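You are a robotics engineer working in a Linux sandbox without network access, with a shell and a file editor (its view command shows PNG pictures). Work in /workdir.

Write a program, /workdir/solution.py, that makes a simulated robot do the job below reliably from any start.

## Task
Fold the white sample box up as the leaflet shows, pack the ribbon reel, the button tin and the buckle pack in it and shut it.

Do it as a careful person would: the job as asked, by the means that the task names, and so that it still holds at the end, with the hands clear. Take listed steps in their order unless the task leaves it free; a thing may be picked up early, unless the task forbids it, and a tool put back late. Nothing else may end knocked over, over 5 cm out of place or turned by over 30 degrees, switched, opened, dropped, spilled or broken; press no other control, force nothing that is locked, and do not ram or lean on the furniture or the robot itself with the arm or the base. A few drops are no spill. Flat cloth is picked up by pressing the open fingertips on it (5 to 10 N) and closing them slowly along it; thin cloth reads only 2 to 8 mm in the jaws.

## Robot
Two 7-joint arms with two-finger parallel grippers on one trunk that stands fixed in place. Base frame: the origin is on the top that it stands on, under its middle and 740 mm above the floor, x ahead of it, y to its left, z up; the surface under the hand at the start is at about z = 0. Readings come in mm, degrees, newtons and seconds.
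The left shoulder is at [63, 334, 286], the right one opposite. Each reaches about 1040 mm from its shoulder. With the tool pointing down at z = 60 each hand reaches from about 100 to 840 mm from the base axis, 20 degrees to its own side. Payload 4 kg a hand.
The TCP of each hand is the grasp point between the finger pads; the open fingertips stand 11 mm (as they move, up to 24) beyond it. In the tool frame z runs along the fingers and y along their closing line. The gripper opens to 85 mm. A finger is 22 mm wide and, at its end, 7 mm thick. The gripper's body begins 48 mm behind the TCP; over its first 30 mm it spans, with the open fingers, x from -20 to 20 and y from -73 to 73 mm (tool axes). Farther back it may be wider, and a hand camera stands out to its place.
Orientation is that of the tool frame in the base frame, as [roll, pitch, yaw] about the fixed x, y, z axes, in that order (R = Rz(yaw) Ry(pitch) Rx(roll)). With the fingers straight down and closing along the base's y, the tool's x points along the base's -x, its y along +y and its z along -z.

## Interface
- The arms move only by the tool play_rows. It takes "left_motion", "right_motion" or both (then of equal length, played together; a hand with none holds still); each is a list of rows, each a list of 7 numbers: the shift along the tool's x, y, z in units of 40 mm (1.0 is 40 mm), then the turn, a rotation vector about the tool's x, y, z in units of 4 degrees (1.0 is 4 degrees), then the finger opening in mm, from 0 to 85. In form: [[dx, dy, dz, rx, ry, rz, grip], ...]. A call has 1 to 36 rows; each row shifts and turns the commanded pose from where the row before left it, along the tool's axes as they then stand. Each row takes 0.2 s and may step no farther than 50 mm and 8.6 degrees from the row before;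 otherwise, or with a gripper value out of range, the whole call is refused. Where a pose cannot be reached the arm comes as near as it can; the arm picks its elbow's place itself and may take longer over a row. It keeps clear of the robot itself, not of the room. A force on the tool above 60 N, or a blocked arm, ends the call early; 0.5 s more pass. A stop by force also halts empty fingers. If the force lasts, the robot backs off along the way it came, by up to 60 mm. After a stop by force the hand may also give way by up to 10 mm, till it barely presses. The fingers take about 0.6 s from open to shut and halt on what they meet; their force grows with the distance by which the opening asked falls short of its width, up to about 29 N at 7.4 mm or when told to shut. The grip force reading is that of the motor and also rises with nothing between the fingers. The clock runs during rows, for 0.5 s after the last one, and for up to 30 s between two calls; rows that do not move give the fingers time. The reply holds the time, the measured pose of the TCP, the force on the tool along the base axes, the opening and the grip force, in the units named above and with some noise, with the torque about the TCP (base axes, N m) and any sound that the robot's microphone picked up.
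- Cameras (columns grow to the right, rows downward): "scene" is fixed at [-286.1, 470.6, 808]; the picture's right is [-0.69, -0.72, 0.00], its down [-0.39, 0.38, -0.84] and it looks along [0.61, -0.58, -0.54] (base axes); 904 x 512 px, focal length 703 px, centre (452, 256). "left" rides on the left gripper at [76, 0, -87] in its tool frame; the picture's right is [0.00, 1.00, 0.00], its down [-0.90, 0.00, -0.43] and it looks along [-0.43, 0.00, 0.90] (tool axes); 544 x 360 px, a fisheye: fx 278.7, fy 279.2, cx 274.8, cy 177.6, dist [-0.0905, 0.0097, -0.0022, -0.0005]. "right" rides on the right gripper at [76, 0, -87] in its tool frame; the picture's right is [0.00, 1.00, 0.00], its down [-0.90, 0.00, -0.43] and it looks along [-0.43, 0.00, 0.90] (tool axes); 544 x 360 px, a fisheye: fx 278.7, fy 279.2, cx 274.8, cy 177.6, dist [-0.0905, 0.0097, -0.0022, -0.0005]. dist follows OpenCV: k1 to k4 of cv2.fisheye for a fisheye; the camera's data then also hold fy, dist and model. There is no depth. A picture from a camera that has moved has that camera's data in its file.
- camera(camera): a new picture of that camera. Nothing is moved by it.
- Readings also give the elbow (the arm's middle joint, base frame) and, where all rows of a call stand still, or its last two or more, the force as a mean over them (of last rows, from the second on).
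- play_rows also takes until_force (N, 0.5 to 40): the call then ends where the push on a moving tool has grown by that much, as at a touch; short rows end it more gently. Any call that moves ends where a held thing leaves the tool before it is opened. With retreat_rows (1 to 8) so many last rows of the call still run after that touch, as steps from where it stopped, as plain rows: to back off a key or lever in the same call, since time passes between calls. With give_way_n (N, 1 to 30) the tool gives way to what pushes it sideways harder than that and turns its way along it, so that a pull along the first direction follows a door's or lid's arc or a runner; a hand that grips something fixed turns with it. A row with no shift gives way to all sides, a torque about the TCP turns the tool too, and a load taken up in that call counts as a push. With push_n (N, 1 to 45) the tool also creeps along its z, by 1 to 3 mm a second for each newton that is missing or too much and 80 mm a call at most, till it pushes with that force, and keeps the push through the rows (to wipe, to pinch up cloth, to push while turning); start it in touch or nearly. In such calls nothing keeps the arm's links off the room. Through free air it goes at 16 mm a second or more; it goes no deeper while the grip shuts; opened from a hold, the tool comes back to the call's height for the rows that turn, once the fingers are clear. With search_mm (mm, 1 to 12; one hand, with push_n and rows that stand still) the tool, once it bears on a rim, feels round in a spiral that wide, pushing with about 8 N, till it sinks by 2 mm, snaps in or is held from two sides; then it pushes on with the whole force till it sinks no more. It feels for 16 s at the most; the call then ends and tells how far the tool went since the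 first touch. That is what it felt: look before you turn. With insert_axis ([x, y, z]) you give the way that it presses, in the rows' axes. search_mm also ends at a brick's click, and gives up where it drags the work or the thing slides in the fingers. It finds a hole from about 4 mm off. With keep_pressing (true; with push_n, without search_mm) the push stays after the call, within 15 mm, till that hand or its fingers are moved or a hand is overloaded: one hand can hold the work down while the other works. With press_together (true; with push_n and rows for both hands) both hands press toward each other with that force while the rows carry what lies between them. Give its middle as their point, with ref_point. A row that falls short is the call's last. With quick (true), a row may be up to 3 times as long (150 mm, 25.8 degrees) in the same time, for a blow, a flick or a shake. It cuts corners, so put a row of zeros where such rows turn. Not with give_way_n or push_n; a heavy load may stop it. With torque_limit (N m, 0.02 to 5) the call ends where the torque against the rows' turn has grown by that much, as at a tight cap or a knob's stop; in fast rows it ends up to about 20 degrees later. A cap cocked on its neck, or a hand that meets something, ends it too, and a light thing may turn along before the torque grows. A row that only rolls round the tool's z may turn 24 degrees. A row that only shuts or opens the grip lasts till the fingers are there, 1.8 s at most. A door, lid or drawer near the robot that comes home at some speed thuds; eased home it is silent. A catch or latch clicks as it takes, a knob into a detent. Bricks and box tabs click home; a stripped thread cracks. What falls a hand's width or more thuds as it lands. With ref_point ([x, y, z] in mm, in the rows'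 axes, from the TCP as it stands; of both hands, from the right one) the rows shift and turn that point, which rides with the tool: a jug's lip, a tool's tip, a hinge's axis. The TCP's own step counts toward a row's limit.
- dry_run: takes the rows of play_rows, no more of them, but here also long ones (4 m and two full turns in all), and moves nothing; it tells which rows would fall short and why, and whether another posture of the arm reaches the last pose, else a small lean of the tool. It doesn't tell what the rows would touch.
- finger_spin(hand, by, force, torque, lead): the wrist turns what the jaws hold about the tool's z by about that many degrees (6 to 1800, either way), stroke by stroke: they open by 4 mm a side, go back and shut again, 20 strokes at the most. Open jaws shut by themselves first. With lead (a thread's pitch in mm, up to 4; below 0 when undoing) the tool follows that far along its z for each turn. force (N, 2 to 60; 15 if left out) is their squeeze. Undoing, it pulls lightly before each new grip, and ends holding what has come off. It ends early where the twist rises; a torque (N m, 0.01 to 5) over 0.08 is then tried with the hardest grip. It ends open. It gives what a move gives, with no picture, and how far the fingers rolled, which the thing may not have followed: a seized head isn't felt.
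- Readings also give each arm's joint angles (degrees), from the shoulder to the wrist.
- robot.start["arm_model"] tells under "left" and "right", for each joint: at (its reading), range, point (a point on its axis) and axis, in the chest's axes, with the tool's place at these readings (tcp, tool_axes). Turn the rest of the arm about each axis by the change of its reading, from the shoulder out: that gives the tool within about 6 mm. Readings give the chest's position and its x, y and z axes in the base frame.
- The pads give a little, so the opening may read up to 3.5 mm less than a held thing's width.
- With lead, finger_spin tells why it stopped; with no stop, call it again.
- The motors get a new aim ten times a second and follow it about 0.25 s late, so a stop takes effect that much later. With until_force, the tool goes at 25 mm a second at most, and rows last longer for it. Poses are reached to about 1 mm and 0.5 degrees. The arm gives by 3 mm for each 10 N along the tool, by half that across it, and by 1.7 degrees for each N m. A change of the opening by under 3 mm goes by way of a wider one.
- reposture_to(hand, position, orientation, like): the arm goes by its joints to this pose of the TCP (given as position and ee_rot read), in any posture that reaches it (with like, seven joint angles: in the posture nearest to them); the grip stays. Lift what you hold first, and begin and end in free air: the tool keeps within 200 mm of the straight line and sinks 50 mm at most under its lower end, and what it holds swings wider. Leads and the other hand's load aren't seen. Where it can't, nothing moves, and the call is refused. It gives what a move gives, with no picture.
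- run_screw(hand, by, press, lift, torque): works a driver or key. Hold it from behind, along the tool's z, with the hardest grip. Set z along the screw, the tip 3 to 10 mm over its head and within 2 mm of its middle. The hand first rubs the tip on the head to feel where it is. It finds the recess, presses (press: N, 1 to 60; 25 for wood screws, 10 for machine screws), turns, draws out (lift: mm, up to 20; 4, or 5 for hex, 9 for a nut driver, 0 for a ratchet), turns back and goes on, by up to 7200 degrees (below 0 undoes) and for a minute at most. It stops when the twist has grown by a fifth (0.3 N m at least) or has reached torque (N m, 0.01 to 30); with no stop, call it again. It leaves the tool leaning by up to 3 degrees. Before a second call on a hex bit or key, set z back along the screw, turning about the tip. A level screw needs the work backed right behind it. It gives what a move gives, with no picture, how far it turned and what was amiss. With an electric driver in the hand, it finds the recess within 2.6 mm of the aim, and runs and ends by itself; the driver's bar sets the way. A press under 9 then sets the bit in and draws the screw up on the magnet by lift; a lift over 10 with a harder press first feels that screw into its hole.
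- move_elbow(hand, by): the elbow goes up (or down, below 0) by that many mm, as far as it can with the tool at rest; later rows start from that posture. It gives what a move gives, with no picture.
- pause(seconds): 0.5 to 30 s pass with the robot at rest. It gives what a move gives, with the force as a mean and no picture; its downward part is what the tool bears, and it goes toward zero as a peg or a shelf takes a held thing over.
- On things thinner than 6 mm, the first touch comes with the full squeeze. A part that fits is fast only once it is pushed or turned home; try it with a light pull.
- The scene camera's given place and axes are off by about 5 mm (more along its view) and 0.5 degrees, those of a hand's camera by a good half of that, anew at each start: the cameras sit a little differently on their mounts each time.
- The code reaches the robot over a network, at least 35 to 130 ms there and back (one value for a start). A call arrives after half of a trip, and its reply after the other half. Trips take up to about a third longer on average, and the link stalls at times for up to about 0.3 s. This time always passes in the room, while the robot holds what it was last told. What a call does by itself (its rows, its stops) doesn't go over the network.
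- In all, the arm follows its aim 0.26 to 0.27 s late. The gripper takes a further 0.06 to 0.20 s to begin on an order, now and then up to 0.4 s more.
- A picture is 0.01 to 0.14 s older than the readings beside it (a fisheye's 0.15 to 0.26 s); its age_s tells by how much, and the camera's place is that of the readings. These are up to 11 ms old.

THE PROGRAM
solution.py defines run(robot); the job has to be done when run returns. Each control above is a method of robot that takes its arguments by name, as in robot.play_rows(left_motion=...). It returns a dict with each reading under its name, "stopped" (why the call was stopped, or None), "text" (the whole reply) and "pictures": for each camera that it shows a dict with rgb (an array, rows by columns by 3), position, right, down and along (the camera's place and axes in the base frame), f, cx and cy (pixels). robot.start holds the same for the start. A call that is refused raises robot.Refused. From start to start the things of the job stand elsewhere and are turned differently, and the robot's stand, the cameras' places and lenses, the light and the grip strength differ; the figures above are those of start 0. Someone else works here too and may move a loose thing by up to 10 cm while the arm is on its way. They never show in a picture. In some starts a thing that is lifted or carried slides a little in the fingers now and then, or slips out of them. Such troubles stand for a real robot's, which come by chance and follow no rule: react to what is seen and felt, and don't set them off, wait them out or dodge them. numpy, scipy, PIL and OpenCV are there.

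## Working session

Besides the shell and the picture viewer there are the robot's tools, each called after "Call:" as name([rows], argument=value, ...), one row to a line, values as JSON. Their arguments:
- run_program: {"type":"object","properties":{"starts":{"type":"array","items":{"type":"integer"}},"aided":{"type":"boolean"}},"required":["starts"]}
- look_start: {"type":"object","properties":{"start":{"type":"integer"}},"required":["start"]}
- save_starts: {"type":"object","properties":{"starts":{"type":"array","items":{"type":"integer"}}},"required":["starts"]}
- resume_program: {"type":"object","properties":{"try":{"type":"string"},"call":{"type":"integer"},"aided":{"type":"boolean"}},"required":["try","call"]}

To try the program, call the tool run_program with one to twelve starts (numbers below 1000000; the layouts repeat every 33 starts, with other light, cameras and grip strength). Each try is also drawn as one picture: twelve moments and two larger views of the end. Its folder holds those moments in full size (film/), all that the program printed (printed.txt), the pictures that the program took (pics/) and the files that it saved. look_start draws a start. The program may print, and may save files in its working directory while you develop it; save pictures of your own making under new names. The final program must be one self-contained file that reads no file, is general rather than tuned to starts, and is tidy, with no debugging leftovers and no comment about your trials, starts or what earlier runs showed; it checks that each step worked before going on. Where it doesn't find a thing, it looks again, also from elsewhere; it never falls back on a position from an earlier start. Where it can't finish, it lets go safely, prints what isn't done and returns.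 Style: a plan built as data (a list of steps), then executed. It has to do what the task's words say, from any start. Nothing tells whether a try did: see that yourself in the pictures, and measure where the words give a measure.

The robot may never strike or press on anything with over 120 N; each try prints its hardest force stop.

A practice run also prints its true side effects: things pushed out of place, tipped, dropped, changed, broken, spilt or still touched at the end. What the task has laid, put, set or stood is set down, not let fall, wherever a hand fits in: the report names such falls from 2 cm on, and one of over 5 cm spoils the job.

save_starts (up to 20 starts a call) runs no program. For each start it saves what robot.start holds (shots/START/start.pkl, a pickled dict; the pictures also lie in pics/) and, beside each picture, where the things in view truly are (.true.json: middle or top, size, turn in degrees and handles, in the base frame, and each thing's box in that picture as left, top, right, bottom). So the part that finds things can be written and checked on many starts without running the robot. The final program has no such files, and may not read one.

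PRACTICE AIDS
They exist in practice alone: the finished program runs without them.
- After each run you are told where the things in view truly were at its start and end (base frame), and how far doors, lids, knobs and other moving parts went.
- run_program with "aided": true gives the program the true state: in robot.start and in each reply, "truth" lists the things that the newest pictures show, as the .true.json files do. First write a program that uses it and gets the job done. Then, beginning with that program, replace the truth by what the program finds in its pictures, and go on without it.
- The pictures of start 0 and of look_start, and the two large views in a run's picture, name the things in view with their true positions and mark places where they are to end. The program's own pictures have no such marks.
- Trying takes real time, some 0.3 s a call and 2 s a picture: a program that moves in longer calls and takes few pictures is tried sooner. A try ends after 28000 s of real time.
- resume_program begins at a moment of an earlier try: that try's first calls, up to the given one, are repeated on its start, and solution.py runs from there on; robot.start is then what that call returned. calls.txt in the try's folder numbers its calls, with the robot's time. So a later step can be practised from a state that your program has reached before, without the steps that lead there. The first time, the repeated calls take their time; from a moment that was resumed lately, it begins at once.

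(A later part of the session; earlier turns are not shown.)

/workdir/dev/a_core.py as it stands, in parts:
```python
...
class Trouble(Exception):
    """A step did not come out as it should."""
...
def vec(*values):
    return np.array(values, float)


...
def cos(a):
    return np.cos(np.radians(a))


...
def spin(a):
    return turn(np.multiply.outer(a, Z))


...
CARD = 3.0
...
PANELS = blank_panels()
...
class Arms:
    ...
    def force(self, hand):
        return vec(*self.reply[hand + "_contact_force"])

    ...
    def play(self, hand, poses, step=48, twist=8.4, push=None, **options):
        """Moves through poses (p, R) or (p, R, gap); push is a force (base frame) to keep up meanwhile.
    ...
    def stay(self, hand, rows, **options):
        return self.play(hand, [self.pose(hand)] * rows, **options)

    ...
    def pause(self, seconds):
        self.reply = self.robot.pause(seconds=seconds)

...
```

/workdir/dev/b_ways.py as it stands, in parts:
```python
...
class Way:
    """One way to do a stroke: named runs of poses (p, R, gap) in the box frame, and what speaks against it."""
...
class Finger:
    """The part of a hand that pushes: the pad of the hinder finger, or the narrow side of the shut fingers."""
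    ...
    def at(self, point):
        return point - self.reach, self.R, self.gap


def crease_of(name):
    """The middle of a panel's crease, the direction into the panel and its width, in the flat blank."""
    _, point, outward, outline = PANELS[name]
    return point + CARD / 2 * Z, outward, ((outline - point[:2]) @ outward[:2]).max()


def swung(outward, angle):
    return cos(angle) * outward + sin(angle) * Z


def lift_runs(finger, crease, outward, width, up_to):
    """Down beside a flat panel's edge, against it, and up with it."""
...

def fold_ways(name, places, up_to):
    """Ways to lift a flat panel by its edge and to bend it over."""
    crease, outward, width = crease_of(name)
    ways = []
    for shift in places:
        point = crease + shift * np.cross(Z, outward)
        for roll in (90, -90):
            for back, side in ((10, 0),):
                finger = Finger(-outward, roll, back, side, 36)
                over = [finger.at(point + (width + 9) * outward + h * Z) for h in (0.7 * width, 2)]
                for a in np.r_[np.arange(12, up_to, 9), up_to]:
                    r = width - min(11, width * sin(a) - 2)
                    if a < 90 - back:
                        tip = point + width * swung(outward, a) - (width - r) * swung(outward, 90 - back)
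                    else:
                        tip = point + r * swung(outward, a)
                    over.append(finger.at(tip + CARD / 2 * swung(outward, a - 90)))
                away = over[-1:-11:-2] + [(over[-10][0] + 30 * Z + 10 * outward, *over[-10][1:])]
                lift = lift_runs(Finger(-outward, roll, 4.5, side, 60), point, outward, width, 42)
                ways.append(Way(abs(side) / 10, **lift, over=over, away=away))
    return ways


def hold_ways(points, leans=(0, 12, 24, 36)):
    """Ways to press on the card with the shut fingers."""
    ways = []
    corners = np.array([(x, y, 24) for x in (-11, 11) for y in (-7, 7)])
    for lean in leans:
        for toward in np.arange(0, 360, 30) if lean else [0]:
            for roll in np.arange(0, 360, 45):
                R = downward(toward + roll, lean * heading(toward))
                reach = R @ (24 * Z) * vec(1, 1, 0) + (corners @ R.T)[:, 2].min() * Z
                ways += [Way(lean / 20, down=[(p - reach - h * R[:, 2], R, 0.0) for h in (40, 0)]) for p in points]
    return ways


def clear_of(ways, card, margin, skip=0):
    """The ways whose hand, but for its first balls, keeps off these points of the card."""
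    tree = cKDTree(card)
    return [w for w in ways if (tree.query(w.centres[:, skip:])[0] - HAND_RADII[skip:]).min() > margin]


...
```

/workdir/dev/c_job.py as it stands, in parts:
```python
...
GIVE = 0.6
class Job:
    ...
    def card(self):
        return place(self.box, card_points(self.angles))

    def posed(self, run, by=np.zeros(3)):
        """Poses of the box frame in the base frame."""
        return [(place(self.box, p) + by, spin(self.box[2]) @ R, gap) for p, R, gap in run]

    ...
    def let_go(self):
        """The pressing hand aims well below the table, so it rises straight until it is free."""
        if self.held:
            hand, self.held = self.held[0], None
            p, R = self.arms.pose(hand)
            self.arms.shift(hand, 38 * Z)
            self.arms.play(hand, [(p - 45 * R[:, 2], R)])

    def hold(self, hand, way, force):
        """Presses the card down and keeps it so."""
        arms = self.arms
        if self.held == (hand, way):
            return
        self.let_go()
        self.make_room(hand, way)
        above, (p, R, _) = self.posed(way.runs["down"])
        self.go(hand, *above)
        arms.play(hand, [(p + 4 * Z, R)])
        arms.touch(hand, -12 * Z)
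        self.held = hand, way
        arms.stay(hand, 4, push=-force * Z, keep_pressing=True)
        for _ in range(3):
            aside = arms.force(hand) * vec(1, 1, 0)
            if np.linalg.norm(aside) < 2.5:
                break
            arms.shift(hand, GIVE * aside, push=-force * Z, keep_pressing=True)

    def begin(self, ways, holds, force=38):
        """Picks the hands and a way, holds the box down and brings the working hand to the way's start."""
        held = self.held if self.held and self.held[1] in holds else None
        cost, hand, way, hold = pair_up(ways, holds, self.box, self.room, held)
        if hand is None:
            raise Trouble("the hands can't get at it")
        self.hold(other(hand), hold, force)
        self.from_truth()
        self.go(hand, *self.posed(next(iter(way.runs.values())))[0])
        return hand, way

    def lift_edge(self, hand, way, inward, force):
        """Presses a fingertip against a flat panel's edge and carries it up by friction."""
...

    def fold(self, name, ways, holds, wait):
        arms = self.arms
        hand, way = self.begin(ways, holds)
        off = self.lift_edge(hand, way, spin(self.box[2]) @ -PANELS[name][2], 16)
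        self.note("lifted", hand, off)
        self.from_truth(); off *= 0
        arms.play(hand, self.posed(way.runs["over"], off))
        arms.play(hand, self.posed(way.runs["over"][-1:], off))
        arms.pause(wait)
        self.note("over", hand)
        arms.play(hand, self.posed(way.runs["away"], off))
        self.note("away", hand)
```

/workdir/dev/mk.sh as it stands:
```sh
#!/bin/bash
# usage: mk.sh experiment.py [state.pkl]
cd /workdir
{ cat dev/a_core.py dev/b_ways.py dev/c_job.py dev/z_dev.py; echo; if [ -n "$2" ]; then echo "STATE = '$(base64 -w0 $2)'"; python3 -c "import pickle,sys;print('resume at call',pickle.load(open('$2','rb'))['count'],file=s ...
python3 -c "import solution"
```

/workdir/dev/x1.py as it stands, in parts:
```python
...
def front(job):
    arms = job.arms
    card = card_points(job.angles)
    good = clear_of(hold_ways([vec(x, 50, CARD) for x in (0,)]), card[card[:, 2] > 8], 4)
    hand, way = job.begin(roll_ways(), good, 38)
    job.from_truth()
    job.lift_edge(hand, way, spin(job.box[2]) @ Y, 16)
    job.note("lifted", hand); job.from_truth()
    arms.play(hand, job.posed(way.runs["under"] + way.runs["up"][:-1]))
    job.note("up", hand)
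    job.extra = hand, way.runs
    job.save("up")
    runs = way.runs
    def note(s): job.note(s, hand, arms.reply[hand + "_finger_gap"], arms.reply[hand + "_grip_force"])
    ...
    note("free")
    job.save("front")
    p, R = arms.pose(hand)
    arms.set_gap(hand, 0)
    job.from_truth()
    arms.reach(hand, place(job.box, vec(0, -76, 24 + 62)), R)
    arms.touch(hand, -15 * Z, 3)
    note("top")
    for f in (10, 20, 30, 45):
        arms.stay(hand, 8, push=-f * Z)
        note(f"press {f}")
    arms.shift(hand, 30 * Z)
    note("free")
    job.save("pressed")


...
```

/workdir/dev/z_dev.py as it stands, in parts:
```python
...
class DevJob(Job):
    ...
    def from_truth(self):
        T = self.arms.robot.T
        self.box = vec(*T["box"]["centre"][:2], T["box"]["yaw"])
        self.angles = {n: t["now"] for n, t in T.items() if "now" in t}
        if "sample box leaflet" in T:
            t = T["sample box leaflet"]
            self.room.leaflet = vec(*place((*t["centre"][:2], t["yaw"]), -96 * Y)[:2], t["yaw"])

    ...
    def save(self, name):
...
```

Call:
run_program(starts=[29,27], aided=true)

```text
start 29: the program ran to its end; ended at 318 s after 174 calls; force stops 0; side effects: trim box lid is still touched; picture: runs/038_start29/film.png
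truly, at the start (base frame, mm): white sample box middle [521.0, -331.0, 2.0], turned 11.0 degrees; ribbon reel middle [684.0, -570.0, 19.0], turned -46.0 degrees; white sample box inside top [521.0, -329.0, 3.0], turned 11.0 degrees; button tin middle [745.0, -510.0, 18.0], turned -46.0 degrees; buckle pack middle [815.0, -442.0, 18.0], turned -46.0 degrees; white sample box lid flap middle [459.0, -15.0, 2.0], turned to 0.0 degrees (shut 90.0, open 0.0); white sample box left lid wing middle [368.0, -134.0, 2.0], turned to 0.0 degrees (shut 90.0, open 0.0); sample box leaflet middle [279.0, -523.0, 133.0], turned 118.0 degrees; white sample box lid middle [479.0, -115.0, 2.0], turned to -0.0 degrees (shut 90.0, open 0.0); white sample box left front ear middle [423.0, -465.0, 2.0], turned to -0.0 degrees (shut 90.0, open 0.0); white sample box left side middle [401.0, -354.0, 2.0], turned to 0.0 degrees (shut 90.0, open 0.0); white sample box left back ear middle [380.0, -245.0, 2.0], turned to 0.0 degrees (shut 90.0, open 0.0); white sample box right lid wing middle [588.0, -91.0, 2.0], turned to 0.0 degrees (shut 90.0, open 0.0); white sample box back wall middle [499.0, -220.0, 2.0], turned to -0.0 degrees (shut 90.0, open 0.0); white sample box front wall middle [543.0, -441.0, 2.0], turned to -0.0 degrees (shut 90.0, open 0.0); white sample box wall top middle [548.0, -469.0, 2.0], turned to -0.0 degrees (shut 90.0, open 0.0)
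truly, at the end (base frame, mm): white sample box middle [523.0, -327.0, 2.0], turned 12.0 degrees; ribbon reel middle [684.0, -570.0, 19.0], turned -46.0 degrees; white sample box inside top [523.0, -325.0, 3.0], turned 12.0 degrees; button tin middle [745.0, -510.0, 18.0], turned -46.0 degrees; buckle pack middle [815.0, -442.0, 18.0], turned -46.0 degrees; white sample box right lid wing middle [564.0, -91.0, 21.0], turned to 98.7 degrees (shut 90.0, open 0.0); white sample box lid middle [478.0, -112.0, 1.0], turned to 0.1 degrees (shut 90.0, open 0.0); white sample box left lid wing middle [368.0, -132.0, 5.0], turned to 9.4 degrees (shut 90.0, open 0.0); white sample box lid flap middle [462.0, -35.0, 22.0], turned to 98.0 degrees (shut 90.0, open 0.0); white sample box back wall middle [500.0, -217.0, 2.0], turned to -0.2 degrees (shut 90.0, open 0.0); white sample box right back ear middle [620.0, -192.0, 2.0], turned to 0.1 degrees (shut 90.0, open 0.0); white sample box left back ear middle [381.0, -243.0, 2.0], turned to 0.2 degrees (shut 90.0, open 0.0); white sample box right side middle [643.0, -302.0, 2.0], turned to 0.9 degrees (shut 90.0, open 0.0); white sample box left side middle [404.0, -352.0, 2.0], turned to 0.2 degrees (shut 90.0, open 0.0); white sample box front wall middle [546.0, -437.0, 2.0], turned to 0.1 degrees (shut 90.0, open 0.0); white sample box right front ear middle [666.0, -412.0, 2.0], turned to 0.1 degrees (shut 90.0, open 0.0)
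truly, parts that move: white sample box lid flap turns from 90 (shut) to 0 (open) degrees: 0 at the start, -0.1 to 170.2 on the way, 98 at the end; white sample box left lid wing turns from 90 (shut) to 0 (open) degrees: 0 at the start, 0 to 40.9 on the way, 9.4 at the end; white sample box lid turns from 90 (shut) to 0 (open) degrees: -0 at the start, -0.3 to 0.2 on the way, 0.1 at the end; white sample box left front ear turns from 90 (shut) to 0 (open) degrees: -0 at the start, -0 to 0.2 on the way, 0.2 at the end; white sample box left side turns from 90 (shut) to 0 (open) degrees: 0 at the start, 0 to 0.4 on the way, 0.2 at the end; white sample box left back ear turns from 90 (shut) to 0 (open) degrees: 0 at the start, 0 to 0.3 on the way, 0.2 at the end; white sample box right lid wing turns from 90 (shut) to 0 (open) degrees: 0 at the start, 0 to 168.9 on the way, 98.7 at the end; white sample box back wall turns from 90 (shut) to 0 (open) degrees: -0 at the start, -0.2 to 0.3 on the way, -0.2 at the end
p=21 inner=42
[95 t173] up right tcp[   0.9 -110.4  103.4] F[ 0.1 -0.5 -0.2] H[-2.2  5.3 36.8] | 521 -328 10  top=5 inner=17
=== saved up at call 95
[96 t175] up right tcp[   1.2 -122.3  102.8] F[-0.2  0.1  0.2] H[-3.4  7.  37.5] 50.3 0.1 | 521 -328 10  
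[97 t179] down right tcp[ -1.4 -74.9  30.7] F[ 0.3 -1.1 -0.5] H[-2.2  5.6 37.4] 30.4 0.1 | 522 -329 10  
[98 t181] pinch right tcp[ -1.2 -82.3  30.2] F[-0.2  0.2  0.4] H[-2.   5.4 38. ] 0.0 30.4 | 522 -329 10  
[99 t182] open right tcp[ -1.1 -82.6  30.9] F[0.7 0.3 0.3] H[-1.   4.  37.2] 30.0 0.1 | 522 -329 10  
[100 t184] free right tcp[ -0.9 -84.1  89.9] F[ 0.1 -0.7 -0.1] H[-2.6  5.8 37.5] 30.0 0.0 | 522 -329 10  
=== saved front at call 100
[105 t189] top right tcp[  0.9 -75.9  71.9] F[-0.6  0.3  0.2] H[-2.6  5.2 37. ] 0.1 30.9 | 522 -329 10  
[106 t191] press 10 right tcp[  0.6 -75.7  37.6] F[ 0.5 -0.3 -0.2] H[-1.7  4.9 37.5] 0.1 31.2 | 522 -329 10  
[107 t193] press 20 right tcp[  1.3 -76.2  26.6] F[-6.8  1.9 18.5] H[-2.3  5.  35.9] 0.1 28.8 | 522 -329 10  
[108 t195] press 30 right tcp[  1.4 -76.2  26.4] F[-9.5  3.1 31. ] H[-2.7  4.9 37. ] 0.1 28.7 | 522 -329 10  
[109 t197] press 45 right tcp[  1.5 -76.3  26.3] F[-14.1   4.9  45.6] H[-1.9  4.6 36.3] 0.1 28.7 | 522 -329 10  
[110 t198] free right tcp[ -0.1 -76.3  31.1] F[ 0.   0.  -0.7] H[-0.4  5.  36.8] 0.1 31.7 | 522 -329 10  
=== saved pressed at call 110
[127 t227] lifted left tcp[-40.3 299.4  49.7] F[-3.9 14.1  7.5] H[-0.9 -1.4 37.8] [ 0.5 -2.7  0. ] | 521 -325 11  flap=42
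[130 t238] over left tcp[-40.2 246.7  36.7] F[ 0.7 -1.5  1.8] H[-0.4 -4.3 36.5] | 523 -328 11  flap=168
[131 t240] away left tcp[-39.4 297.2  86.7] F[-0.1  0.4  0. ] H[-0.1 -3.5 36.6] | 523 -328 11  flap=98
   STOP 148 stopped in row 3 (left hand): the held thing left the tool; the commanded pose is now the measured one
[149 t267] lifted left tcp[ 91.6 260.6  46.1] F[ 6.6 -0.8 -1.7] H[-2.8  0.6 38.5] [-2.6 -0.5  0. ] | 524 -327 12  rw=40
[152 t277] over left tcp[ 42.4 254.4  35.2] F[ 1.6 -1.6  2.9] H[-2.8  0.1 38.6] | 524 -327 12  rw=169
[153 t279] away left tcp[ 87.3 258.1  81.5] F[-0.8 -1.  -0.4] H[-2.8  0.3 37.9] | 524 -327 12  rw=99
[170 t305] lifted left tcp[-93.4 257.9  48.9] F[-13.5   4.3   4.4] H[ 0.5 -0.9 36.6] [-2.  -0.4 -0. ] | 523 -327 12  lw=41
[173 t316] over left tcp[-45.1 256.1  35.7] F[ 0.1 -0.3  0.2] H[ 0.7 -0.7 35.7] | 523 -327 12  lw=9
[174 t318] away left tcp[-87.  257.6  87.3] F[ 0.2 -0.4 -0.1] H[ 0.2 -0.6 35.7] | 523 -327 12  
=== saved wings at call 174

start 27: the program crashed; ended at 273 s after 145 calls; force stops 0; side effects: trim box lid is still touched; picture: runs/038_start27/film.png
truly, at the start (base frame, mm): white sample box middle [447.0, -323.0, 2.0], turned 69.0 degrees; ribbon reel middle [914.0, -548.0, 19.0], turned 54.0 degrees; white sample box inside top [446.0, -323.0, 3.0], turned 69.0 degrees; button tin middle [846.0, -498.0, 18.0], turned 54.0 degrees; buckle pack middle [767.0, -440.0, 18.0], turned 54.0 degrees; white sample box left front ear middle [509.0, -478.0, 2.0], turned to -0.0 degrees (shut 90.0, open 0.0); white sample box left side middle [404.0, -437.0, 2.0], turned to 0.0 degrees (shut 90.0, open 0.0); sample box leaflet middle [263.0, -600.0, 133.0], turned 137.0 degrees; white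 sample box front wall middle [552.0, -364.0, 2.0], turned to -0.0 degrees (shut 90.0, open 0.0); white sample box wall top middle [579.0, -374.0, 2.0], turned to -0.0 degrees (shut 90.0, open 0.0); white sample box inner wall middle [606.0, -384.0, 2.0], turned to -0.0 degrees (shut 90.0, open 0.0); white sample box left back ear middle [299.0, -397.0, 2.0], turned to 0.0 degrees (shut 90.0, open 0.0); white sample box right side middle [491.0, -209.0, 2.0], turned to 0.0 degrees (shut 90.0, open 0.0); white sample box right back ear middle [387.0, -169.0, 2.0], turned to 0.0 degrees (shut 90.0, open 0.0); white sample box back wall middle [343.0, -283.0, 2.0], turned to -0.0 degrees (shut 90.0, open 0.0); white sample box right front ear middle [596.0, -250.0, 2.0], turned to -0.0 degrees (shut 90.0, open 0.0)
truly, at the end (base frame, mm): white sample box middle [449.0, -327.0, 2.0], turned 69.0 degrees; ribbon reel middle [914.0, -548.0, 19.0], turned 54.0 degrees; white sample box inside top [447.0, -326.0, 3.0], turned 69.0 degrees; button tin middle [846.0, -498.0, 18.0], turned 54.0 degrees; buckle pack middle [767.0, -440.0, 18.0], turned 54.0 degrees; white sample box back wall middle [344.0, -287.0, 1.0], turned to -0.1 degrees (shut 90.0, open 0.0); white sample box lid middle [244.0, -250.0, 1.0], turned to 0.2 degrees (shut 90.0, open 0.0); white sample box right lid wing middle [280.0, -144.0, 5.0], turned to 9.0 degrees (shut 90.0, open 0.0); white sample box left back ear middle [344.0, -360.0, 27.0], turned to 83.7 degrees (shut 90.0, open 0.0); white sample box lid flap middle [171.0, -222.0, 22.0], turned to 99.6 degrees (shut 90.0, open 0.0); white sample box left lid wing middle [201.0, -353.0, 2.0], turned to 0.5 degrees (shut 90.0, open 0.0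); white sample box right back ear middle [387.0, -173.0, 6.0], turned to -0.3 degrees (shut 90.0, open 0.0); white sample box left side middle [415.0, -417.0, 27.0], turned to 90.4 degrees (shut 90.0, open 0.0); white sample box right side middle [492.0, -213.0, 6.0], turned to 10.0 degrees (shut 90.0, open 0.0); white sample box inner wall middle [523.0, -355.0, 27.0], turned to 84.4 degrees (shut 90.0, open 0.0); white sample box wall top middle [527.0, -356.0, 52.0], turned to 94.8 degrees (shut 90.0, open 0.0)
truly, parts that move: white sample box left front ear turns from 90 (shut) to 0 (open) degrees: -0 at the start, -78.6 to 142.4 on the way, 89.6 at the end; white sample box left side turns from 90 (shut) to 0 (open) degrees: 0 at the start, 0 to 161 on the way, 90.4 at the end; white sample box front wall turns from 90 (shut) to 0 (open) degrees: -0 at the start, -0.1 to 90.5 on the way, 89.5 at the end; white sample box wall top turns from 90 (shut) to 0 (open) degrees: -0 at the start, -0 to 98.3 on the way, 94.8 at the end; white sample box inner wall turns from 90 (shut) to 0 (open) degrees: -0 at the start, -0 to 109.8 on the way, 84.4 at the end; white sample box left back ear turns from 90 (shut) to 0 (open) degrees: 0 at the start, -78.5 to 148.2 on the way, 83.7 at the end; white sample box right side turns from 90 (shut) to 0 (open) degrees: 0 at the start, 0 to 45.9 on the way, 10 at the end; white sample box right back ear turns from 90 (shut) to 0 (open) degrees: 0 at the start, -0.3 to 0.5 on the way, -0.3 at the end
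.2] H[ 4.   3.2 36. ] 30.7 0.0 | 450 -330 69  
=== saved front at call 100
   KEY 105 heard click, click
   TEXT 105  axes: [[1.0, 0.0, 0.0005], [0.0, 1.0, -0.0004], [-0.0005, 0.0004, 1.0]] | heard: click, click | stopped in row 3 (right hand): the force on the tool changed by as much as was asked; t
[105 t207] top right tcp[ -0.2 -76.1  79.1] F[ 0.4 -0.1  0.5] H[ 3.8  3.6 35.5] 0.0 25.9 | 450 -330 69  top=81 inner=98
[106 t209] press 10 right tcp[  0.2 -76.5  77.7] F[-0.1  2.8  9.7] H[ 2.9  4.  36. ] 0.0 26.0 | 450 -330 69  
[107 t212] press 20 right tcp[  0.1 -75.5  75.5] F[-2.2  5.6 19.9] H[ 4.1  3.7 37.4] 0.0 25.8 | 450 -330 69  top=85 inner=94
[108 t214] press 30 right tcp[  0.  -75.7  73.4] F[-1.8  8.7 30.7] H[ 3.4  3.8 36.6] 0.0 26.9 | 450 -330 69  top=95 inner=84
[109 t216] press 45 right tcp[ -0.1 -75.8  72.6] F[-4.8 13.5 44.5] H[ 3.2  2.9 35.6] 0.0 26.3 | 450 -330 69  
[110 t217] free right tcp[ -0.  -75.5  80.6] F[-0.3 -0.6 -0.2] H[ 3.7  2.5 37.5] 0.0 26.0 | 450 -330 70  
=== saved pressed at call 110
[129 t238] lifted left tcp[ 40.9 298.5  51.3] F[ 3.2 12.6  7.1] H[-1.3 -1.2 38. ] [ 2.2 -0.8  0. ] | 448 -325 69  flap=46
[132 t249] over left tcp[ 40.3 248.6  34.8] F[ 0.4 -0.3  2.7] H[-1.2 -2.6 38. ] | 449 -328 69  flap=170
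[133 t251] away left tcp[ 39.7 296.4  88.9] F[ 0.6  0.2 -0.1] H[-0.9 -4.1 38.2] | 449 -328 69  flap=100
[141 t261] lifted left tcp[ 94.2 258.8  47.2] F[13.9  2.6  5.9] H[-4.  -3.6 38.1] [ 0.8  2.2 -0. ] | 449 -327 69  rw=38
[144 t271] over left tcp[ 44.5 256.4  34.6] F[-0.1 -0.5  0.5] H[-3.7 -2.3 37.8] | 449 -327 69  rw=9
[145 t273] away left tcp[ 87.7 254.9  86.3] F[-0.3  0.1  0.4] H[-4.7 -2.3 38.1] | 449 -327 69  
Traceback (most recent call last):
  File "solution.py", line 909, in run
    sides(job); ears(job); front(job); wings(job)
                                       ~~~~~^^^^^
  File "solution.py", line 902, in wings
    job.fold(name, ways, clear_of(holds, card[card[:, 2] > 8], 4), 4)
    ~~~~~~~~^^^^^^^^^^^^^^^^^^^^^^^^^^^^^^^^^^^^^^^^^^^^^^^^^^^^^^^^^
  File "solution.py", line 735, in fold
    hand, way = self.begin(ways, holds)
                ~~~~~~~~~~^^^^^^^^^^^^^
  File "solution.py", line 710, in begin
    raise Trouble("the hands can't get at it")
<run_path>.Trouble: the hands can't get at it
```

```bash
cd /workdir && head -20 runs/038_start29/printed.txt | cut -c1-200; echo; head -32 runs/038_start27/printed.txt | cut -c1-200; sed -n 1,22p runs/038_start29/calls.txt | cut -c1-250
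```

```text
   STOP 7 stopped in row 1 (left hand): the arm was blocked; the commanded pose is now the measured one
[18 t21] lifted right tcp[ 77.8 -39.8  54.7] F[-0.4  0.9  0.7] H[-0.4  0.2  1.2] [-24.9  -4.8   0. ] | 495 -330 7  
[21 t31] over right tcp[ 45.1 -40.1  41.6] F[ 0.   0.1 -0.5] H[-0.1  0.7  1.1] | 495 -330 7  
[22 t33] away right tcp[ 99.  -41.8  99.1] F[ 0.1  0.5 -0.3] H[0.  0.  0.8] | 495 -330 7  
[34 t45] lifted right tcp[-79.8 -39.2  56.5] F[-0.1 -0.5 -0.1] H[-0.9  1.   0.4] [24.3  3.   0. ] | 517 -322 10  
[37 t55] over right tcp[-44.3 -40.6  42.2] F[-0.9 -0.7  0.2] H[-0.3  0.6  0.7] | 517 -322 10  
[38 t57] away right tcp[-100.9  -38.3   99.5] F[ 0.3 -0.2  0.1] H[0.1 0.8 0.3] | 517 -322 10  
=== saved sides at call 38
[50 t87] away right tcp[-115.5 -110.1   91. ] F[-0.2 -0.3 -0.6] H[ 0.1  1.3 18.9] | 518 -323 10  
[55 t99] away right tcp[ 114.7 -112.    91.4] F[-0.5 -0.3 -0.3] H[ 0.1  0.3 19.2] | 518 -323 10  
[66 t124] away right tcp[119.1 109.7  90.5] F[-0.  -0.2 -1. ] H[-1.4  2.7 20.2] | 519 -326 10  
[79 t153] away left tcp[-115.2  114.    91.3] F[-0.5  0.8 -0.4] H[-0.9 -0.3 18.7] | 519 -325 10  
=== saved ears at call 79
[94 t170] lifted right tcp[   0.  -136.3   66.2] F[-0.9 -8.6  8.2] H[-2.3  6.2 36.7] | 521 -329 10  top=21 inner=42
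[95 t173] up right tcp[   0.9 -110.4  103.4] F[ 0.1 -0.5 -0.2] H[-2.2  5.3 36.8] | 521 -328 10  top=5 inner=17
=== saved up at call 95
[96 t175] up right tcp[   1.2 -122.3  102.8] F[-0.2  0.1  0.2] H[-3.4  7.  37.5] 50.3 0.1 | 521 -328 10  
[97 t179] down right tcp[ -1.4 -74.9  30.7] F[ 0.3 -1.1 -0.5] H[-2.2  5.6 37.4] 30.4 0.1 | 522 -329 10  
[98 t181] pinch right tcp[ -1.2 -82.3  30.2] F[-0.2  0.2  0.4] H[-2.   5.4 38. ] 0.0 30.4 | 522 -329 10  
[99 t182] open right tcp[ -1.1 -82.6  30.9] F[0.7 0.3 0.3] H[-1.   4.  37.2] 30.0 0.1 | 522 -329 10  

[14 t20] lifted left tcp[100.9  40.4  57.6] F[10.6  3.5  5.3] H[-0.5  1.6 37. ] [-1.1 -2.7  0. ] | 447 -324 69  rs=46
[17 t30] over left tcp[45.  40.5 42.2] F[-1.   0.1 -0.2] H[ 0.3  0.4 39.1] | 447 -324 69  rs=10
[18 t32] away left tcp[98.  40.5 96.8] F[-0.1  0.5  0. ] H[-0.8  1.2 37.8] | 447 -324 69  
[34 t54] lifted right tcp[-100.9  -41.3   56.8] F[-11.9  -0.2   5.4] H[ 5.7  5.2 37.1] [1.  2.6 0. ] | 450 -328 69  ls=45
[37 t64] over right tcp[-41.5 -38.9  41.2] F[-9.1  5.7 18.4] H[ 4.7  3.5 36.7] | 451 -328 70  lfe=-79 ls=161 lbe=-78
[38 t66] away right tcp[-95.5 -40.7  89. ] F[0.4 0.7 0.2] H[ 4.8  3.8 37.6] | 451 -328 70  lfe=-43 ls=93 lbe=-43
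=== saved sides at call 38
[49 t93] away right tcp[ -59.6 -113.7   91.3] F[-0.4 -0.  -0.3] H[ 1.2  2.5 20.6] | 448 -324 70  lfe=81 ls=89
[54 t109] away right tcp[ 110.2 -112.3   90.7] F[-0.2 -0.6 -0.5] H[-0.1 -0.  19. ] | 449 -324 70  
[66 t134] away left tcp[109.7 112.9  91.1] F[ 0.4 -0.1 -0.6] H[ 2.4  0.7 20.6] | 448 -324 70  
[78 t160] away right tcp[-64.5 114.7  91.3] F[0.5 0.8 1.6] H[ 0.5 -0.5 20. ] | 448 -325 70  ls=92 lbe=84
=== saved ears at call 78
[94 t189] lifted right tcp[  -0.1 -137.8   66.7] F[-0.7 -6.4  6.7] H[ 4.6  4.  36. ] | 450 -329 69  top=33 inner=29
[95 t192] up right tcp[   0.6 -112.3  106. ] F[-0.4 -2.1  0.7] H[ 4.2  4.1 36.2] | 450 -329 69  lfe=84 ls=86 front=49 top=43 inner=26
=== saved up at call 95
[96 t193] up right tcp[  -0.2 -122.9  101.5] F[ 1.2 -1.6  1.7] H[ 4.1  3.9 35.4] 50.5 0.1 | 450 -329 69  lfe=86 front=64 top=37 inner=21
[97 t198] down right tcp[  0.  -73.5  28.6] F[2.  2.3 1.8] H[ 4.   4.3 36.5] 31.9 1.4 | 450 -330 69  lfe=92 ls=90 front=90 top=98 inner=56
[98 t200] pinch right tcp[  0.2 -83.6  30.2] F[-1.8  2.7  2.7] H[ 3.5  3.2 36.4] 9.4 20.8 | 450 -330 69  lfe=90 top=70 inner=110
[99 t202] open right tcp[ -0.1 -83.9  29.9] F[-0.3 -0.1  0.4] H[ 3.9  3.1 36.5] 30.7 0.0 | 450 -330 69  top=75 inner=104
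[100 t203] free right tcp[  1.  -83.5  91.3] F[-0.3  0.2  0.2] H[ 4.   3.2 36. ] 30.7 0.0 | 450 -330 69  
=== saved front at call 100
   KEY 105 heard click, click
   TEXT 105  axes: [[1.0, 0.0, 0.0005], [0.0, 1.0, -0.0004], [-0.0005, 0.0004, 1.0]] | heard: click, click | stopped in row 3 (right hand): the force on the tool changed by as much as was asked; t
[105 t207] top right tcp[ -0.2 -76.1  79.1] F[ 0.4 -0.1  0.5] H[ 3.8  3.6 35.5] 0.0 25.9 | 450 -330 69  top=81 inner=98
[106 t209] press 10 right tcp[  0.2 -76.5  77.7] F[-0.1  2.8  9.7] H[ 2.9  4.  36. ] 0.0 26.0 | 450 -330 69  
[107 t212] press 20 right tcp[  0.1 -75.5  75.5] F[-2.2  5.6 19.9] H[ 4.1  3.7 37.4] 0.0 25.8 | 450 -330 69  top=85 inner=94
[108 t214] press 30 right tcp[  0.  -75.7  73.4] F[-1.8  8.7 30.7] H[ 3.4  3.8 36.6] 0.0 26.9 | 450 -330 69  top=95 inner=84
[109 t216] press 45 right tcp[ -0.1 -75.8  72.6] F[-4.8 13.5 44.5] H[ 3.2  2.9 35.6] 0.0 26.3 | 450 -330 69  
[110 t217] free right tcp[ -0.  -75.5  80.6] F[-0.3 -0.6 -0.2] H[ 3.7  2.5 37.5] 0.0 26.0 | 450 -330 70  
=== saved pressed at call 110
[129 t238] lifted left tcp[ 40.9 298.5  51.3] F[ 3.2 12.6  7.1] H[-1.3 -1.2 38. ] [ 2.2 -0.8  0. ] | 448 -325 69  flap=46
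[132 t249] over left tcp[ 40.3 248.6  34.8] F[ 0.4 -0.3  2.7] H[-1.2 -2.6 38. ] | 449 -328 69  flap=170
1 2.4 s play_rows
2 3.4 s play_rows
3 4.6 s play_rows
4 6.0 s play_rows
5 6.7 s play_rows
6 7.5 s play_rows
7 8.8 s play_rows
8 12.2 s play_rows
9 13.0 s play_rows
10 13.8 s play_rows
11 14.6 s play_rows
12 15.7 s play_rows
13 16.9 s play_rows
14 17.7 s play_rows
15 18.5 s play_rows
16 19.3 s play_rows
17 20.1 s play_rows
18 21.2 s play_rows
19 25.9 s play_rows
20 26.7 s play_rows
21 31.3 s pause
22 33.1 s play_rows
```

```bash
cd /workdir && python3 - <<'E'
s=open('dev/b_ways.py').read()
old=s[s.index("def fold_ways"):s.index("def hold_ways")]
new='''def fold_ways(name, places, up_to):
    """Ways to lift a flat panel by its edge and to bend it over."""
    crease, outward, width = crease_of(name)
    ways = []
    for shift in places:
        point = crease + shift * np.cross(Z, outward)
        for roll in (90, -90):
            for side in (0,):
                wide, narrow = Finger(-outward, roll, 4.5, side, 60), Finger(-outward, roll, 10, side, 36)
                lift = lift_runs(wide, point, outward, width, 42)
                radius = width - 11
                over = [wide.at(point + (width - 2) * cos(42) * f * outward + (radius - 3) * Z) for f in (0.65, 0.25)]
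                over += [narrow.at(point + radius * swung(outward, a) + CARD / 2 * swung(outward, a - 90))
                         for a in np.r_[np.arange(95, up_to - 4, 10), up_to]]
                away = over[-2:1:-2] + [(over[2][0] + 30 * Z + 10 * outward, *over[2][1:])]
                ways.append(Way(abs(side) / 10, **lift, over=over, away=away))
    return ways


'''
s=s.replace(old,new)
open('dev/b_ways.py','w').write(s)
s=open('dev/c_job.py').read()
old=s[s.index("    def fold("):]
new='''    def fold(self, name, ways, holds, wait):
        arms = self.arms
        hand, way = self.begin(ways, holds)
        off = self.lift_edge(hand, way, spin(self.box[2]) @ -PANELS[name][2], 16)
        self.note("lifted", hand, off)
        arms.play(hand, self.posed(way.runs["over"]))
        arms.play(hand, self.posed(way.runs["over"][-1:]))
        arms.pause(wait)
        self.note("over", hand, {k: v for k, v in arms.reply.items() if "mean" in k and hand in k})
        arms.play(hand, self.posed(way.runs["away"]))
        self.note("away", hand)
'''
s=s.replace(old,new)
old=s[s.index("        arms.stay(hand, 4, push=-force * Z, keep_pressing=True)"):s.index("    def begin(")]
new='''        for force in (force, 0.75 * force, 0.55 * force):
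            blocked = arms.stay(hand, 4, push=-force * Z, keep_pressing=True)
            for _ in range(3):
                aside = arms.force(hand) * vec(1, 1, 0)
                if not blocked and np.linalg.norm(aside) > 2.5:
                    blocked = arms.shift(hand, GIVE * aside, push=-force * Z, keep_pressing=True)
            if not blocked:
                return
        raise Trouble("the box can't be held down")

'''
s=s.replace(old,new).replace("def begin(self, ways, holds, force=38)","def begin(self, ways, holds, force=32)")
open('dev/c_job.py','w').write(s)
s=open('dev/x1.py').read()
s=s.replace("good, 38)","good)").replace("for f in (10, 20, 30, 45):","for f in (15, 24):")
s=s.replace('''        job.fold(name, ways, clear_of(holds, card[card[:, 2] > 8], 4), 4)
    job.from_truth()
    job.save("wings")''','''        job.fold(name, ways, clear_of(holds, card[card[:, 2] > 8], 4), 4)
    job.from_truth()
    job.let_go()
    job.save("wings")''')
open('dev/x1.py','w').write(s)
E
dev/mk.sh x1.py
```

```text
(no output)
```

Call:
run_program(starts=[29,25], aided=true)

```text
start 29: the program crashed; ended at 127 s after 65 calls; force stops 0; side effects: trim box is still touched; picture: runs/039_start29/film.png
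truly, at the start (base frame, mm): white sample box middle [521.0, -331.0, 2.0], turned 11.0 degrees; ribbon reel middle [684.0, -570.0, 19.0], turned -46.0 degrees; white sample box inside top [521.0, -329.0, 3.0], turned 11.0 degrees; button tin middle [745.0, -510.0, 18.0], turned -46.0 degrees; buckle pack middle [815.0, -442.0, 18.0], turned -46.0 degrees; white sample box lid flap middle [459.0, -15.0, 2.0], turned to 0.0 degrees (shut 90.0, open 0.0); white sample box left lid wing middle [368.0, -134.0, 2.0], turned to 0.0 degrees (shut 90.0, open 0.0); sample box leaflet middle [279.0, -523.0, 133.0], turned 118.0 degrees; white sample box lid middle [479.0, -115.0, 2.0], turned to -0.0 degrees (shut 90.0, open 0.0); white sample box left front ear middle [423.0, -465.0, 2.0], turned to -0.0 degrees (shut 90.0, open 0.0); white sample box left side middle [401.0, -354.0, 2.0], turned to 0.0 degrees (shut 90.0, open 0.0); white sample box left back ear middle [380.0, -245.0, 2.0], turned to 0.0 degrees (shut 90.0, open 0.0); white sample box right lid wing middle [588.0, -91.0, 2.0], turned to 0.0 degrees (shut 90.0, open 0.0); white sample box back wall middle [499.0, -220.0, 2.0], turned to -0.0 degrees (shut 90.0, open 0.0); white sample box front wall middle [543.0, -441.0, 2.0], turned to -0.0 degrees (shut 90.0, open 0.0); white sample box wall top middle [548.0, -469.0, 2.0], turned to -0.0 degrees (shut 90.0, open 0.0)
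truly, at the end (base frame, mm): white sample box middle [522.0, -329.0, 2.0], turned 12.0 degrees; ribbon reel middle [684.0, -570.0, 19.0], turned -46.0 degrees; white sample box inside top [522.0, -328.0, 3.0], turned 12.0 degrees; button tin middle [745.0, -510.0, 18.0], turned -46.0 degrees; buckle pack middle [815.0, -442.0, 18.0], turned -46.0 degrees; white sample box right back ear middle [573.0, -231.0, 28.0], turned to 83.8 degrees (shut 90.0, open 0.0); white sample box left front ear middle [473.0, -428.0, 27.0], turned to 82.7 degrees (shut 90.0, open 0.0); white sample box front wall middle [545.0, -439.0, 2.0], turned to 0.1 degrees (shut 90.0, open 0.0); white sample box right front ear middle [607.0, -400.0, 28.0], turned to 83.6 degrees (shut 90.0, open 0.0); white sample box left side middle [427.0, -349.0, 27.0], turned to 89.3 degrees (shut 90.0, open 0.0); white sample box wall top middle [551.0, -467.0, 2.0], turned to -0.0 degrees (shut 90.0, open 0.0); white sample box back wall middle [499.0, -219.0, 2.0], turned to 0.0 degrees (shut 90.0, open 0.0); white sample box right side middle [618.0, -309.0, 27.0], turned to 87.2 degrees (shut 90.0, open 0.0); white sample box inner wall middle [556.0, -495.0, 2.0], turned to -0.0 degrees (shut 90.0, open 0.0); white sample box lid middle [478.0, -114.0, 2.0], turned to -0.0 degrees (shut 90.0, open 0.0); white sample box right lid wing middle [587.0, -89.0, 2.0], turned to 0.0 degrees (shut 90.0, open 0.0)
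truly, parts that move: white sample box lid flap turns from 90 (shut) to 0 (open) degrees: 0 at the start, 0 to 0 on the way, 0 at the end; white sample box left lid wing turns from 90 (shut) to 0 (open) degrees: 0 at the start, 0 to 0 on the way, 0 at the end; white sample box lid turns from 90 (shut) to 0 (open) degrees: -0 at the start, -0.4 to -0 on the way, -0 at the end; white sample box left front ear turns from 90 (shut) to 0 (open) degrees: -0 at the start, -71.9 to 147.7 on the way, 82.7 at the end; white sample box left side turns from 90 (shut) to 0 (open) degrees: 0 at the start, 0 to 158.9 on the way, 89.3 at the end; white sample box left back ear turns from 90 (shut) to 0 (open) degrees: 0 at the start, -71.9 to 0.2 on the way, -38 at the end; white sample box right lid wing turns from 90 (shut) to 0 (open) degrees: 0 at the start, 0 to 0 on the way, 0 at the end; white sample box back wall turns from 90 (shut) to 0 (open) degrees: -0 at the start, -0 to 0.4 on the way, 0 at the end
[17 t21] lifted right tcp[ 97.6 -41.3  56.7] F[ 9.7 -3.9  2.3] H[-3.3  4.3 31.6] [-5.5 -1.1  0. ] | 519 -334 10  rs=44
[20 t29] over right tcp[ 43.5 -38.7  39.8] F[ 6.6  0.5 12.6] H[-3.6  2.7 32.8] {'right_mean force': [6.69, 2.06, 12.97]} | 518 -334 10  rbe=-74 rs=160 rfe=-74
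[21 t30] away right tcp[ 84.9 -40.5  89.9] F[ 0.4  0.1 -0.4] H[-3.   3.  32.3] | 518 -334 10  rbe=-39 rs=92 rfe=-39
[32 t42] lifted right tcp[-93.2 -40.3  57. ] F[-12.1  -2.8   6. ] H[ 2.4  1.8 30.6] [9.1 1.6 0. ] | 525 -331 11  ls=45
[35 t50] over right tcp[-44.  -38.2  37.7] F[-6.4  5.2 10.5] H[ 3.   1.7 30.2] {'right_mean force': [-8.07, 3.87, 10.93]} | 526 -332 12  lfe=-72 ls=159 lbe=-72
[36 t52] away right tcp[-89.1 -41.3  94.1] F[ 0.9  0.6 -0.4] H[ 1.2  1.3 32. ] | 526 -332 12  lfe=-38 ls=91 lbe=-38
=== saved sides at call 36
[48 t83] away right tcp[ -60.9 -113.8   90.5] F[ 0.3 -0.2  0.1] H[-0.3  1.  19.9] | 522 -328 12  lfe=83 ls=89
[52 t96] away right tcp[  61.8 -114.8   89.6] F[-0.1  0.3 -0.5] H[-0.7  1.1 19.3] | 522 -328 12  rs=89 rfe=84
[65 t127] away right tcp[ 59.2 111.1  90. ] F[-0.2  0.  -0.5] H[ 1.   1.4 19.7] | 522 -329 12  rbe=84 rs=87
Traceback (most recent call last):
  File "solution.py", line 908, in run
    sides(job); ears(job); front(job); wings(job)
                ~~~~^^^^^
  File "solution.py", line 843, in ears
    hand, way = job.begin(ways, clear_of(holds, card[card[:, 2] > 8], 4), 20)
                ~~~~~~~~~^^^^^^^^^^^^^^^^^^^^^^^^^^^^^^^^^^^^^^^^^^^^^^^^^^^^
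  File "solution.py", line 709, in begin
    raise Trouble("the hands can't get at it")
<run_path>.Trouble: the hands can't get at it

start 25: the program ran to its end; ended at 304 s after 176 calls; force stops 0; side effects: none; picture: runs/039_start25/film.png
truly, at the start (base frame, mm): white sample box middle [504.0, -284.0, 2.0], turned 29.0 degrees; ribbon reel middle [742.0, -441.0, 19.0], turned 125.0 degrees; white sample box inside top [503.0, -283.0, 3.0], turned 29.0 degrees; button tin middle [673.0, -490.0, 18.0], turned 125.0 degrees; buckle pack middle [593.0, -547.0, 18.0], turned 125.0 degrees; sample box leaflet middle [249.0, -569.0, 133.0], turned 148.0 degrees; white sample box right lid wing middle [493.0, -36.0, 2.0], turned to 0.0 degrees (shut 90.0, open 0.0); white sample box right back ear middle [556.0, -127.0, 2.0], turned to 0.0 degrees (shut 90.0, open 0.0); white sample box left front ear middle [452.0, -442.0, 2.0], turned to -0.0 degrees (shut 90.0, open 0.0); white sample box left side middle [397.0, -344.0, 2.0], turned to 0.0 degrees (shut 90.0, open 0.0); white sample box lid middle [397.0, -93.0, 2.0], turned to 0.0 degrees (shut 90.0, open 0.0); white sample box back wall middle [449.0, -186.0, 2.0], turned to -0.0 degrees (shut 90.0, open 0.0); white sample box lid flap middle [347.0, -3.0, 2.0], turned to 0.0 degrees (shut 90.0, open 0.0); white sample box front wall middle [559.0, -383.0, 2.0], turned to -0.0 degrees (shut 90.0, open 0.0); white sample box wall top middle [573.0, -408.0, 2.0], turned to -0.0 degrees (shut 90.0, open 0.0); white sample box right side middle [611.0, -225.0, 2.0], turned to 0.0 degrees (shut 90.0, open 0.0)
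truly, at the end (base frame, mm): white sample box middle [507.0, -283.0, 2.0], turned 29.0 degrees; ribbon reel middle [742.0, -441.0, 19.0], turned 125.0 degrees; white sample box inside top [506.0, -281.0, 3.0], turned 29.0 degrees; button tin middle [673.0, -490.0, 18.0], turned 125.0 degrees; buckle pack middle [593.0, -547.0, 18.0], turned 125.0 degrees; white sample box left lid wing middle [319.0, -134.0, 21.0], turned to 92.6 degrees (shut 90.0, open 0.0); white sample box back wall middle [452.0, -185.0, 2.0], turned to -0.1 degrees (shut 90.0, open 0.0); white sample box right back ear middle [524.0, -175.0, 27.0], turned to 85.4 degrees (shut 90.0, open 0.0); white sample box lid middle [399.0, -92.0, 2.0], turned to 0.0 degrees (shut 90.0, open 0.0); white sample box lid flap middle [360.0, -23.0, 23.0], turned to 95.4 degrees (shut 90.0, open 0.0); white sample box right lid wing middle [495.0, -34.0, 3.0], turned to 4.7 degrees (shut 90.0, open 0.0); white sample box left back ear middle [346.0, -245.0, 5.0], turned to 0.1 degrees (shut 90.0, open 0.0); white sample box right side middle [591.0, -235.0, 27.0], turned to 90.6 degrees (shut 90.0, open 0.0); white sample box left side middle [401.0, -343.0, 5.0], turned to 7.1 degrees (shut 90.0, open 0.0); white sample box right front ear middle [607.0, -323.0, 27.0], turned to 87.7 degrees (shut 90.0, open 0.0); white sample box inner wall middle [557.0, -371.0, 62.0], turned to 70.4 degrees (shut 90.0, open 0.0)
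truly, parts that move: white sample box right lid wing turns from 90 (shut) to 0 (open) degrees: 0 at the start, 0 to 5.6 on the way, 4.7 at the end; white sample box right back ear turns from 90 (shut) to 0 (open) degrees: 0 at the start, -74.2 to 150.7 on the way, 85.4 at the end; white sample box left front ear turns from 90 (shut) to 0 (open) degrees: -0 at the start, -0 to -0 on the way, -0 at the end; white sample box left side turns from 90 (shut) to 0 (open) degrees: 0 at the start, 0 to 7.1 on the way, 7.1 at the end; white sample box lid turns from 90 (shut) to 0 (open) degrees: 0 at the start, -0.4 to 0.2 on the way, 0 at the end; white sample box back wall turns from 90 (shut) to 0 (open) degrees: -0 at the start, -0.2 to 0.4 on the way, -0.1 at the end; white sample box lid flap turns from 90 (shut) to 0 (open) degrees: 0 at the start, -0.1 to 168.2 on the way, 95.4 at the end; white sample box front wall turns from 90 (shut) to 0 (open) degrees: -0 at the start, -0.1 to 90.7 on the way, 49.9 at the end
 tcp[  0.6 -72.   34.3] F[0.7 4.8 0. ] H[-0.8  3.4 31.7] 34.1 6.0 | 507 -288 29  front=90 top=18 rfe=90 inner=125
[100 t175] pinch right tcp[ -0.  -85.   28.2] F[2.6 0.6 0.3] H[ 0.   2.1 31.2] 9.4 18.3 | 507 -289 29  top=54 rs=88
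[101 t176] open right tcp[ -0.1 -85.   30.6] F[-1.1  2.4  0.4] H[-0.1  1.4 31.4] 30.8 1.2 | 507 -289 29  top=44 inner=120
[102 t178] free right tcp[  0.1 -87.6  91.9] F[-0.4  0.3 -0.2] H[ 0.3  1.7 31.2] 30.0 0.1 | 508 -289 29  front=50 top=24 rfe=85 inner=71
=== saved front at call 102
   STOP 104 stopped in row 1 (right hand): the held thing left the tool; the commanded pose is now the measured one
   STOP 105 stopped in row 1 (right hand): the held thing left the tool; the commanded pose is now the measured one
[107 t183] top right tcp[ -0.  -74.9  82.3] F[-0.  -0.4  1.1] H[-1.2  1.9 31.2] 0.0 19.1 | 508 -289 29  top=29 inner=89
[108 t185] press 15 right tcp[  0.6 -75.3  78.2] F[-3.3  3.3 15.3] H[-0.2  0.9 31.2] 0.0 15.5 | 508 -289 29  rs=90 rfe=88 inner=93
[109 t188] press 24 right tcp[  0.5 -75.5  78. ] F[-4.1  2.4 22.9] H[ 1.3  0.5 31.5] 0.0 15.6 | 508 -289 29  
[110 t188] free right tcp[  0.2 -76.1  96.4] F[ 0.1 -1.7  0.4] H[ 0.3  1.6 30.9] 0.0 18.9 | 508 -289 29  top=25 inner=75
=== saved pressed at call 110
[128 t220] lifted left tcp[-43.2 295.   52.5] F[-3.9 13.2  8.6] H[-1.3 -2.7 30.8] [ 1.7 -3.1  0. ] | 507 -285 30  flap=48 inner=71
[131 t228] over left tcp[-40.4 256.3  34.1] F[ 0.2 -1.1  2. ] H[-0.9 -2.5 31. ] {'left_mean force': [0.25, -0.48, 2.96]} | 507 -285 30  flap=164
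[132 t230] away left tcp[-41.  297.7  88.2] F[ 0.1  0.3 -0.3] H[-1.  -2.9 31.5] | 507 -285 30  flap=96
   STOP 150 stopped in row 3 (left hand): the held thing left the tool; the commanded pose is now the measured one
[151 t255] lifted left tcp[ 91.  258.1  48. ] F[0.6 0.4 0.2] H[-3.   0.1 31.2] [ 0.6  0.4 -0. ] | 508 -283 31  rw=5
[154 t264] over left tcp[ 50.4 256.   33.5] F[-0.4 -0.3  0. ] H[-1.7 -0.7 32.8] {'left_mean force': [0.06, 0.05, 0.05]} | 508 -283 31  
[155 t265] away left tcp[ 89.2 256.8  87. ] F[-0.3 -0.2  0.6] H[-1.6  0.6 31.9] | 508 -283 31  
[170 t291] lifted right tcp[-90.1 256.2  47.1] F[-11.5   3.5   3.9] H[ 1.1  0.1 30.4] [1.5 0.9 0. ] | 509 -284 30  lw=37
[173 t300] over right tcp[-50.5 256.8  34.4] F[-0.3 -0.1  4.5] H[ 4.6 -1.1 31.8] {'right_mean force': [-0.16, -0.82, 4.31]} | 510 -284 29  lw=160
[174 t301] away right tcp[-90.  257.2  84.2] F[ 0.4 -0.3 -0.1] H[ 4.4 -1.7 31.9] | 510 -284 29  lw=93
=== saved wings at call 176
```

```bash
cd /workdir && head -16 runs/039_start25/printed.txt | cut -c1-200
```

```text
[16 t20] lifted right tcp[ 96.  -41.1  57.2] F[ 9.7 -2.3  3.2] H[-3.2  3.  30.1] [-6.4 -3.6  0. ] | 502 -290 28  rs=45
[19 t28] over right tcp[ 41.9 -40.4  40.4] F[ 5.8  0.4 12.7] H[-3.4  3.4 30.7] {'right_mean force': [4.8, 3.2, 12.72]} | 502 -291 28  rbe=-74 rs=160 rfe=-74
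[20 t31] away right tcp[ 86.8 -40.1  88.6] F[ 1.3 -0.1  0.2] H[-2.5  3.1 30. ] | 502 -291 28  rbe=-40 rs=92 rfe=-40
[33 t45] lifted right tcp[-88.6 -38.8  55.1] F[ 1.2 -0.4 -0.3] H[ 1.8  3.  32.6] [9.  4.8 0. ] | 508 -286 29  ls=7
[36 t53] over right tcp[-45.5 -39.8  42.3] F[ 0.4 -0.5 -0.6] H[ 2.4  5.3 32. ] {'right_mean force': [-0.2, 0.07, 0.07]} | 508 -286 29  
[37 t55] away right tcp[-91.6 -38.6  98.3] F[-0.1 -0.4  0.4] H[ 2.2  5.5 31.7] | 509 -286 29  
=== saved sides at call 37
[49 t77] away right tcp[-112.8 -110.    90.3] F[-0.8  0.4 -0.6] H[ 0.5  1.  20.2] | 505 -285 29  
[53 t89] away right tcp[  62.3 -112.9   89.2] F[ 0.5  0.2 -0.3] H[-0.5 -0.2 20.1] | 505 -285 29  rfe=82
[66 t112] away right tcp[ 64.5 116.4  89.2] F[-0.  -0.1 -0.6] H[-0.7 -0.2 18.6] | 506 -286 29  rbe=86 rs=88
[78 t141] away right tcp[-113.6  115.4   89. ] F[-0.2 -0.2  0.7] H[ 0.6 -0.2 20.3] | 506 -286 29  
=== saved ears at call 78
[95 t163] lifted right tcp[  -1.  -134.2   67.8] F[-1.7 -7.8  8.6] H[ 0.7  2.6 29.8] | 507 -287 29  top=22 inner=42
[96 t166] up right tcp[   0.6 -112.2  105.7] F[ 1.2 -2.   1.4] H[ 0.3  4.  30.9] | 507 -287 29  front=45 top=25 inner=50
=== saved up at call 96
[97 t167] up right tcp[  -0.6 -123.7  100.5] F[ 1.7 -1.9  2. ] H[-0.8  4.2 31.8] 50.3 0.0 | 507 -287 29  front=57 top=23 rs=85 rfe=84 inner=47
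```

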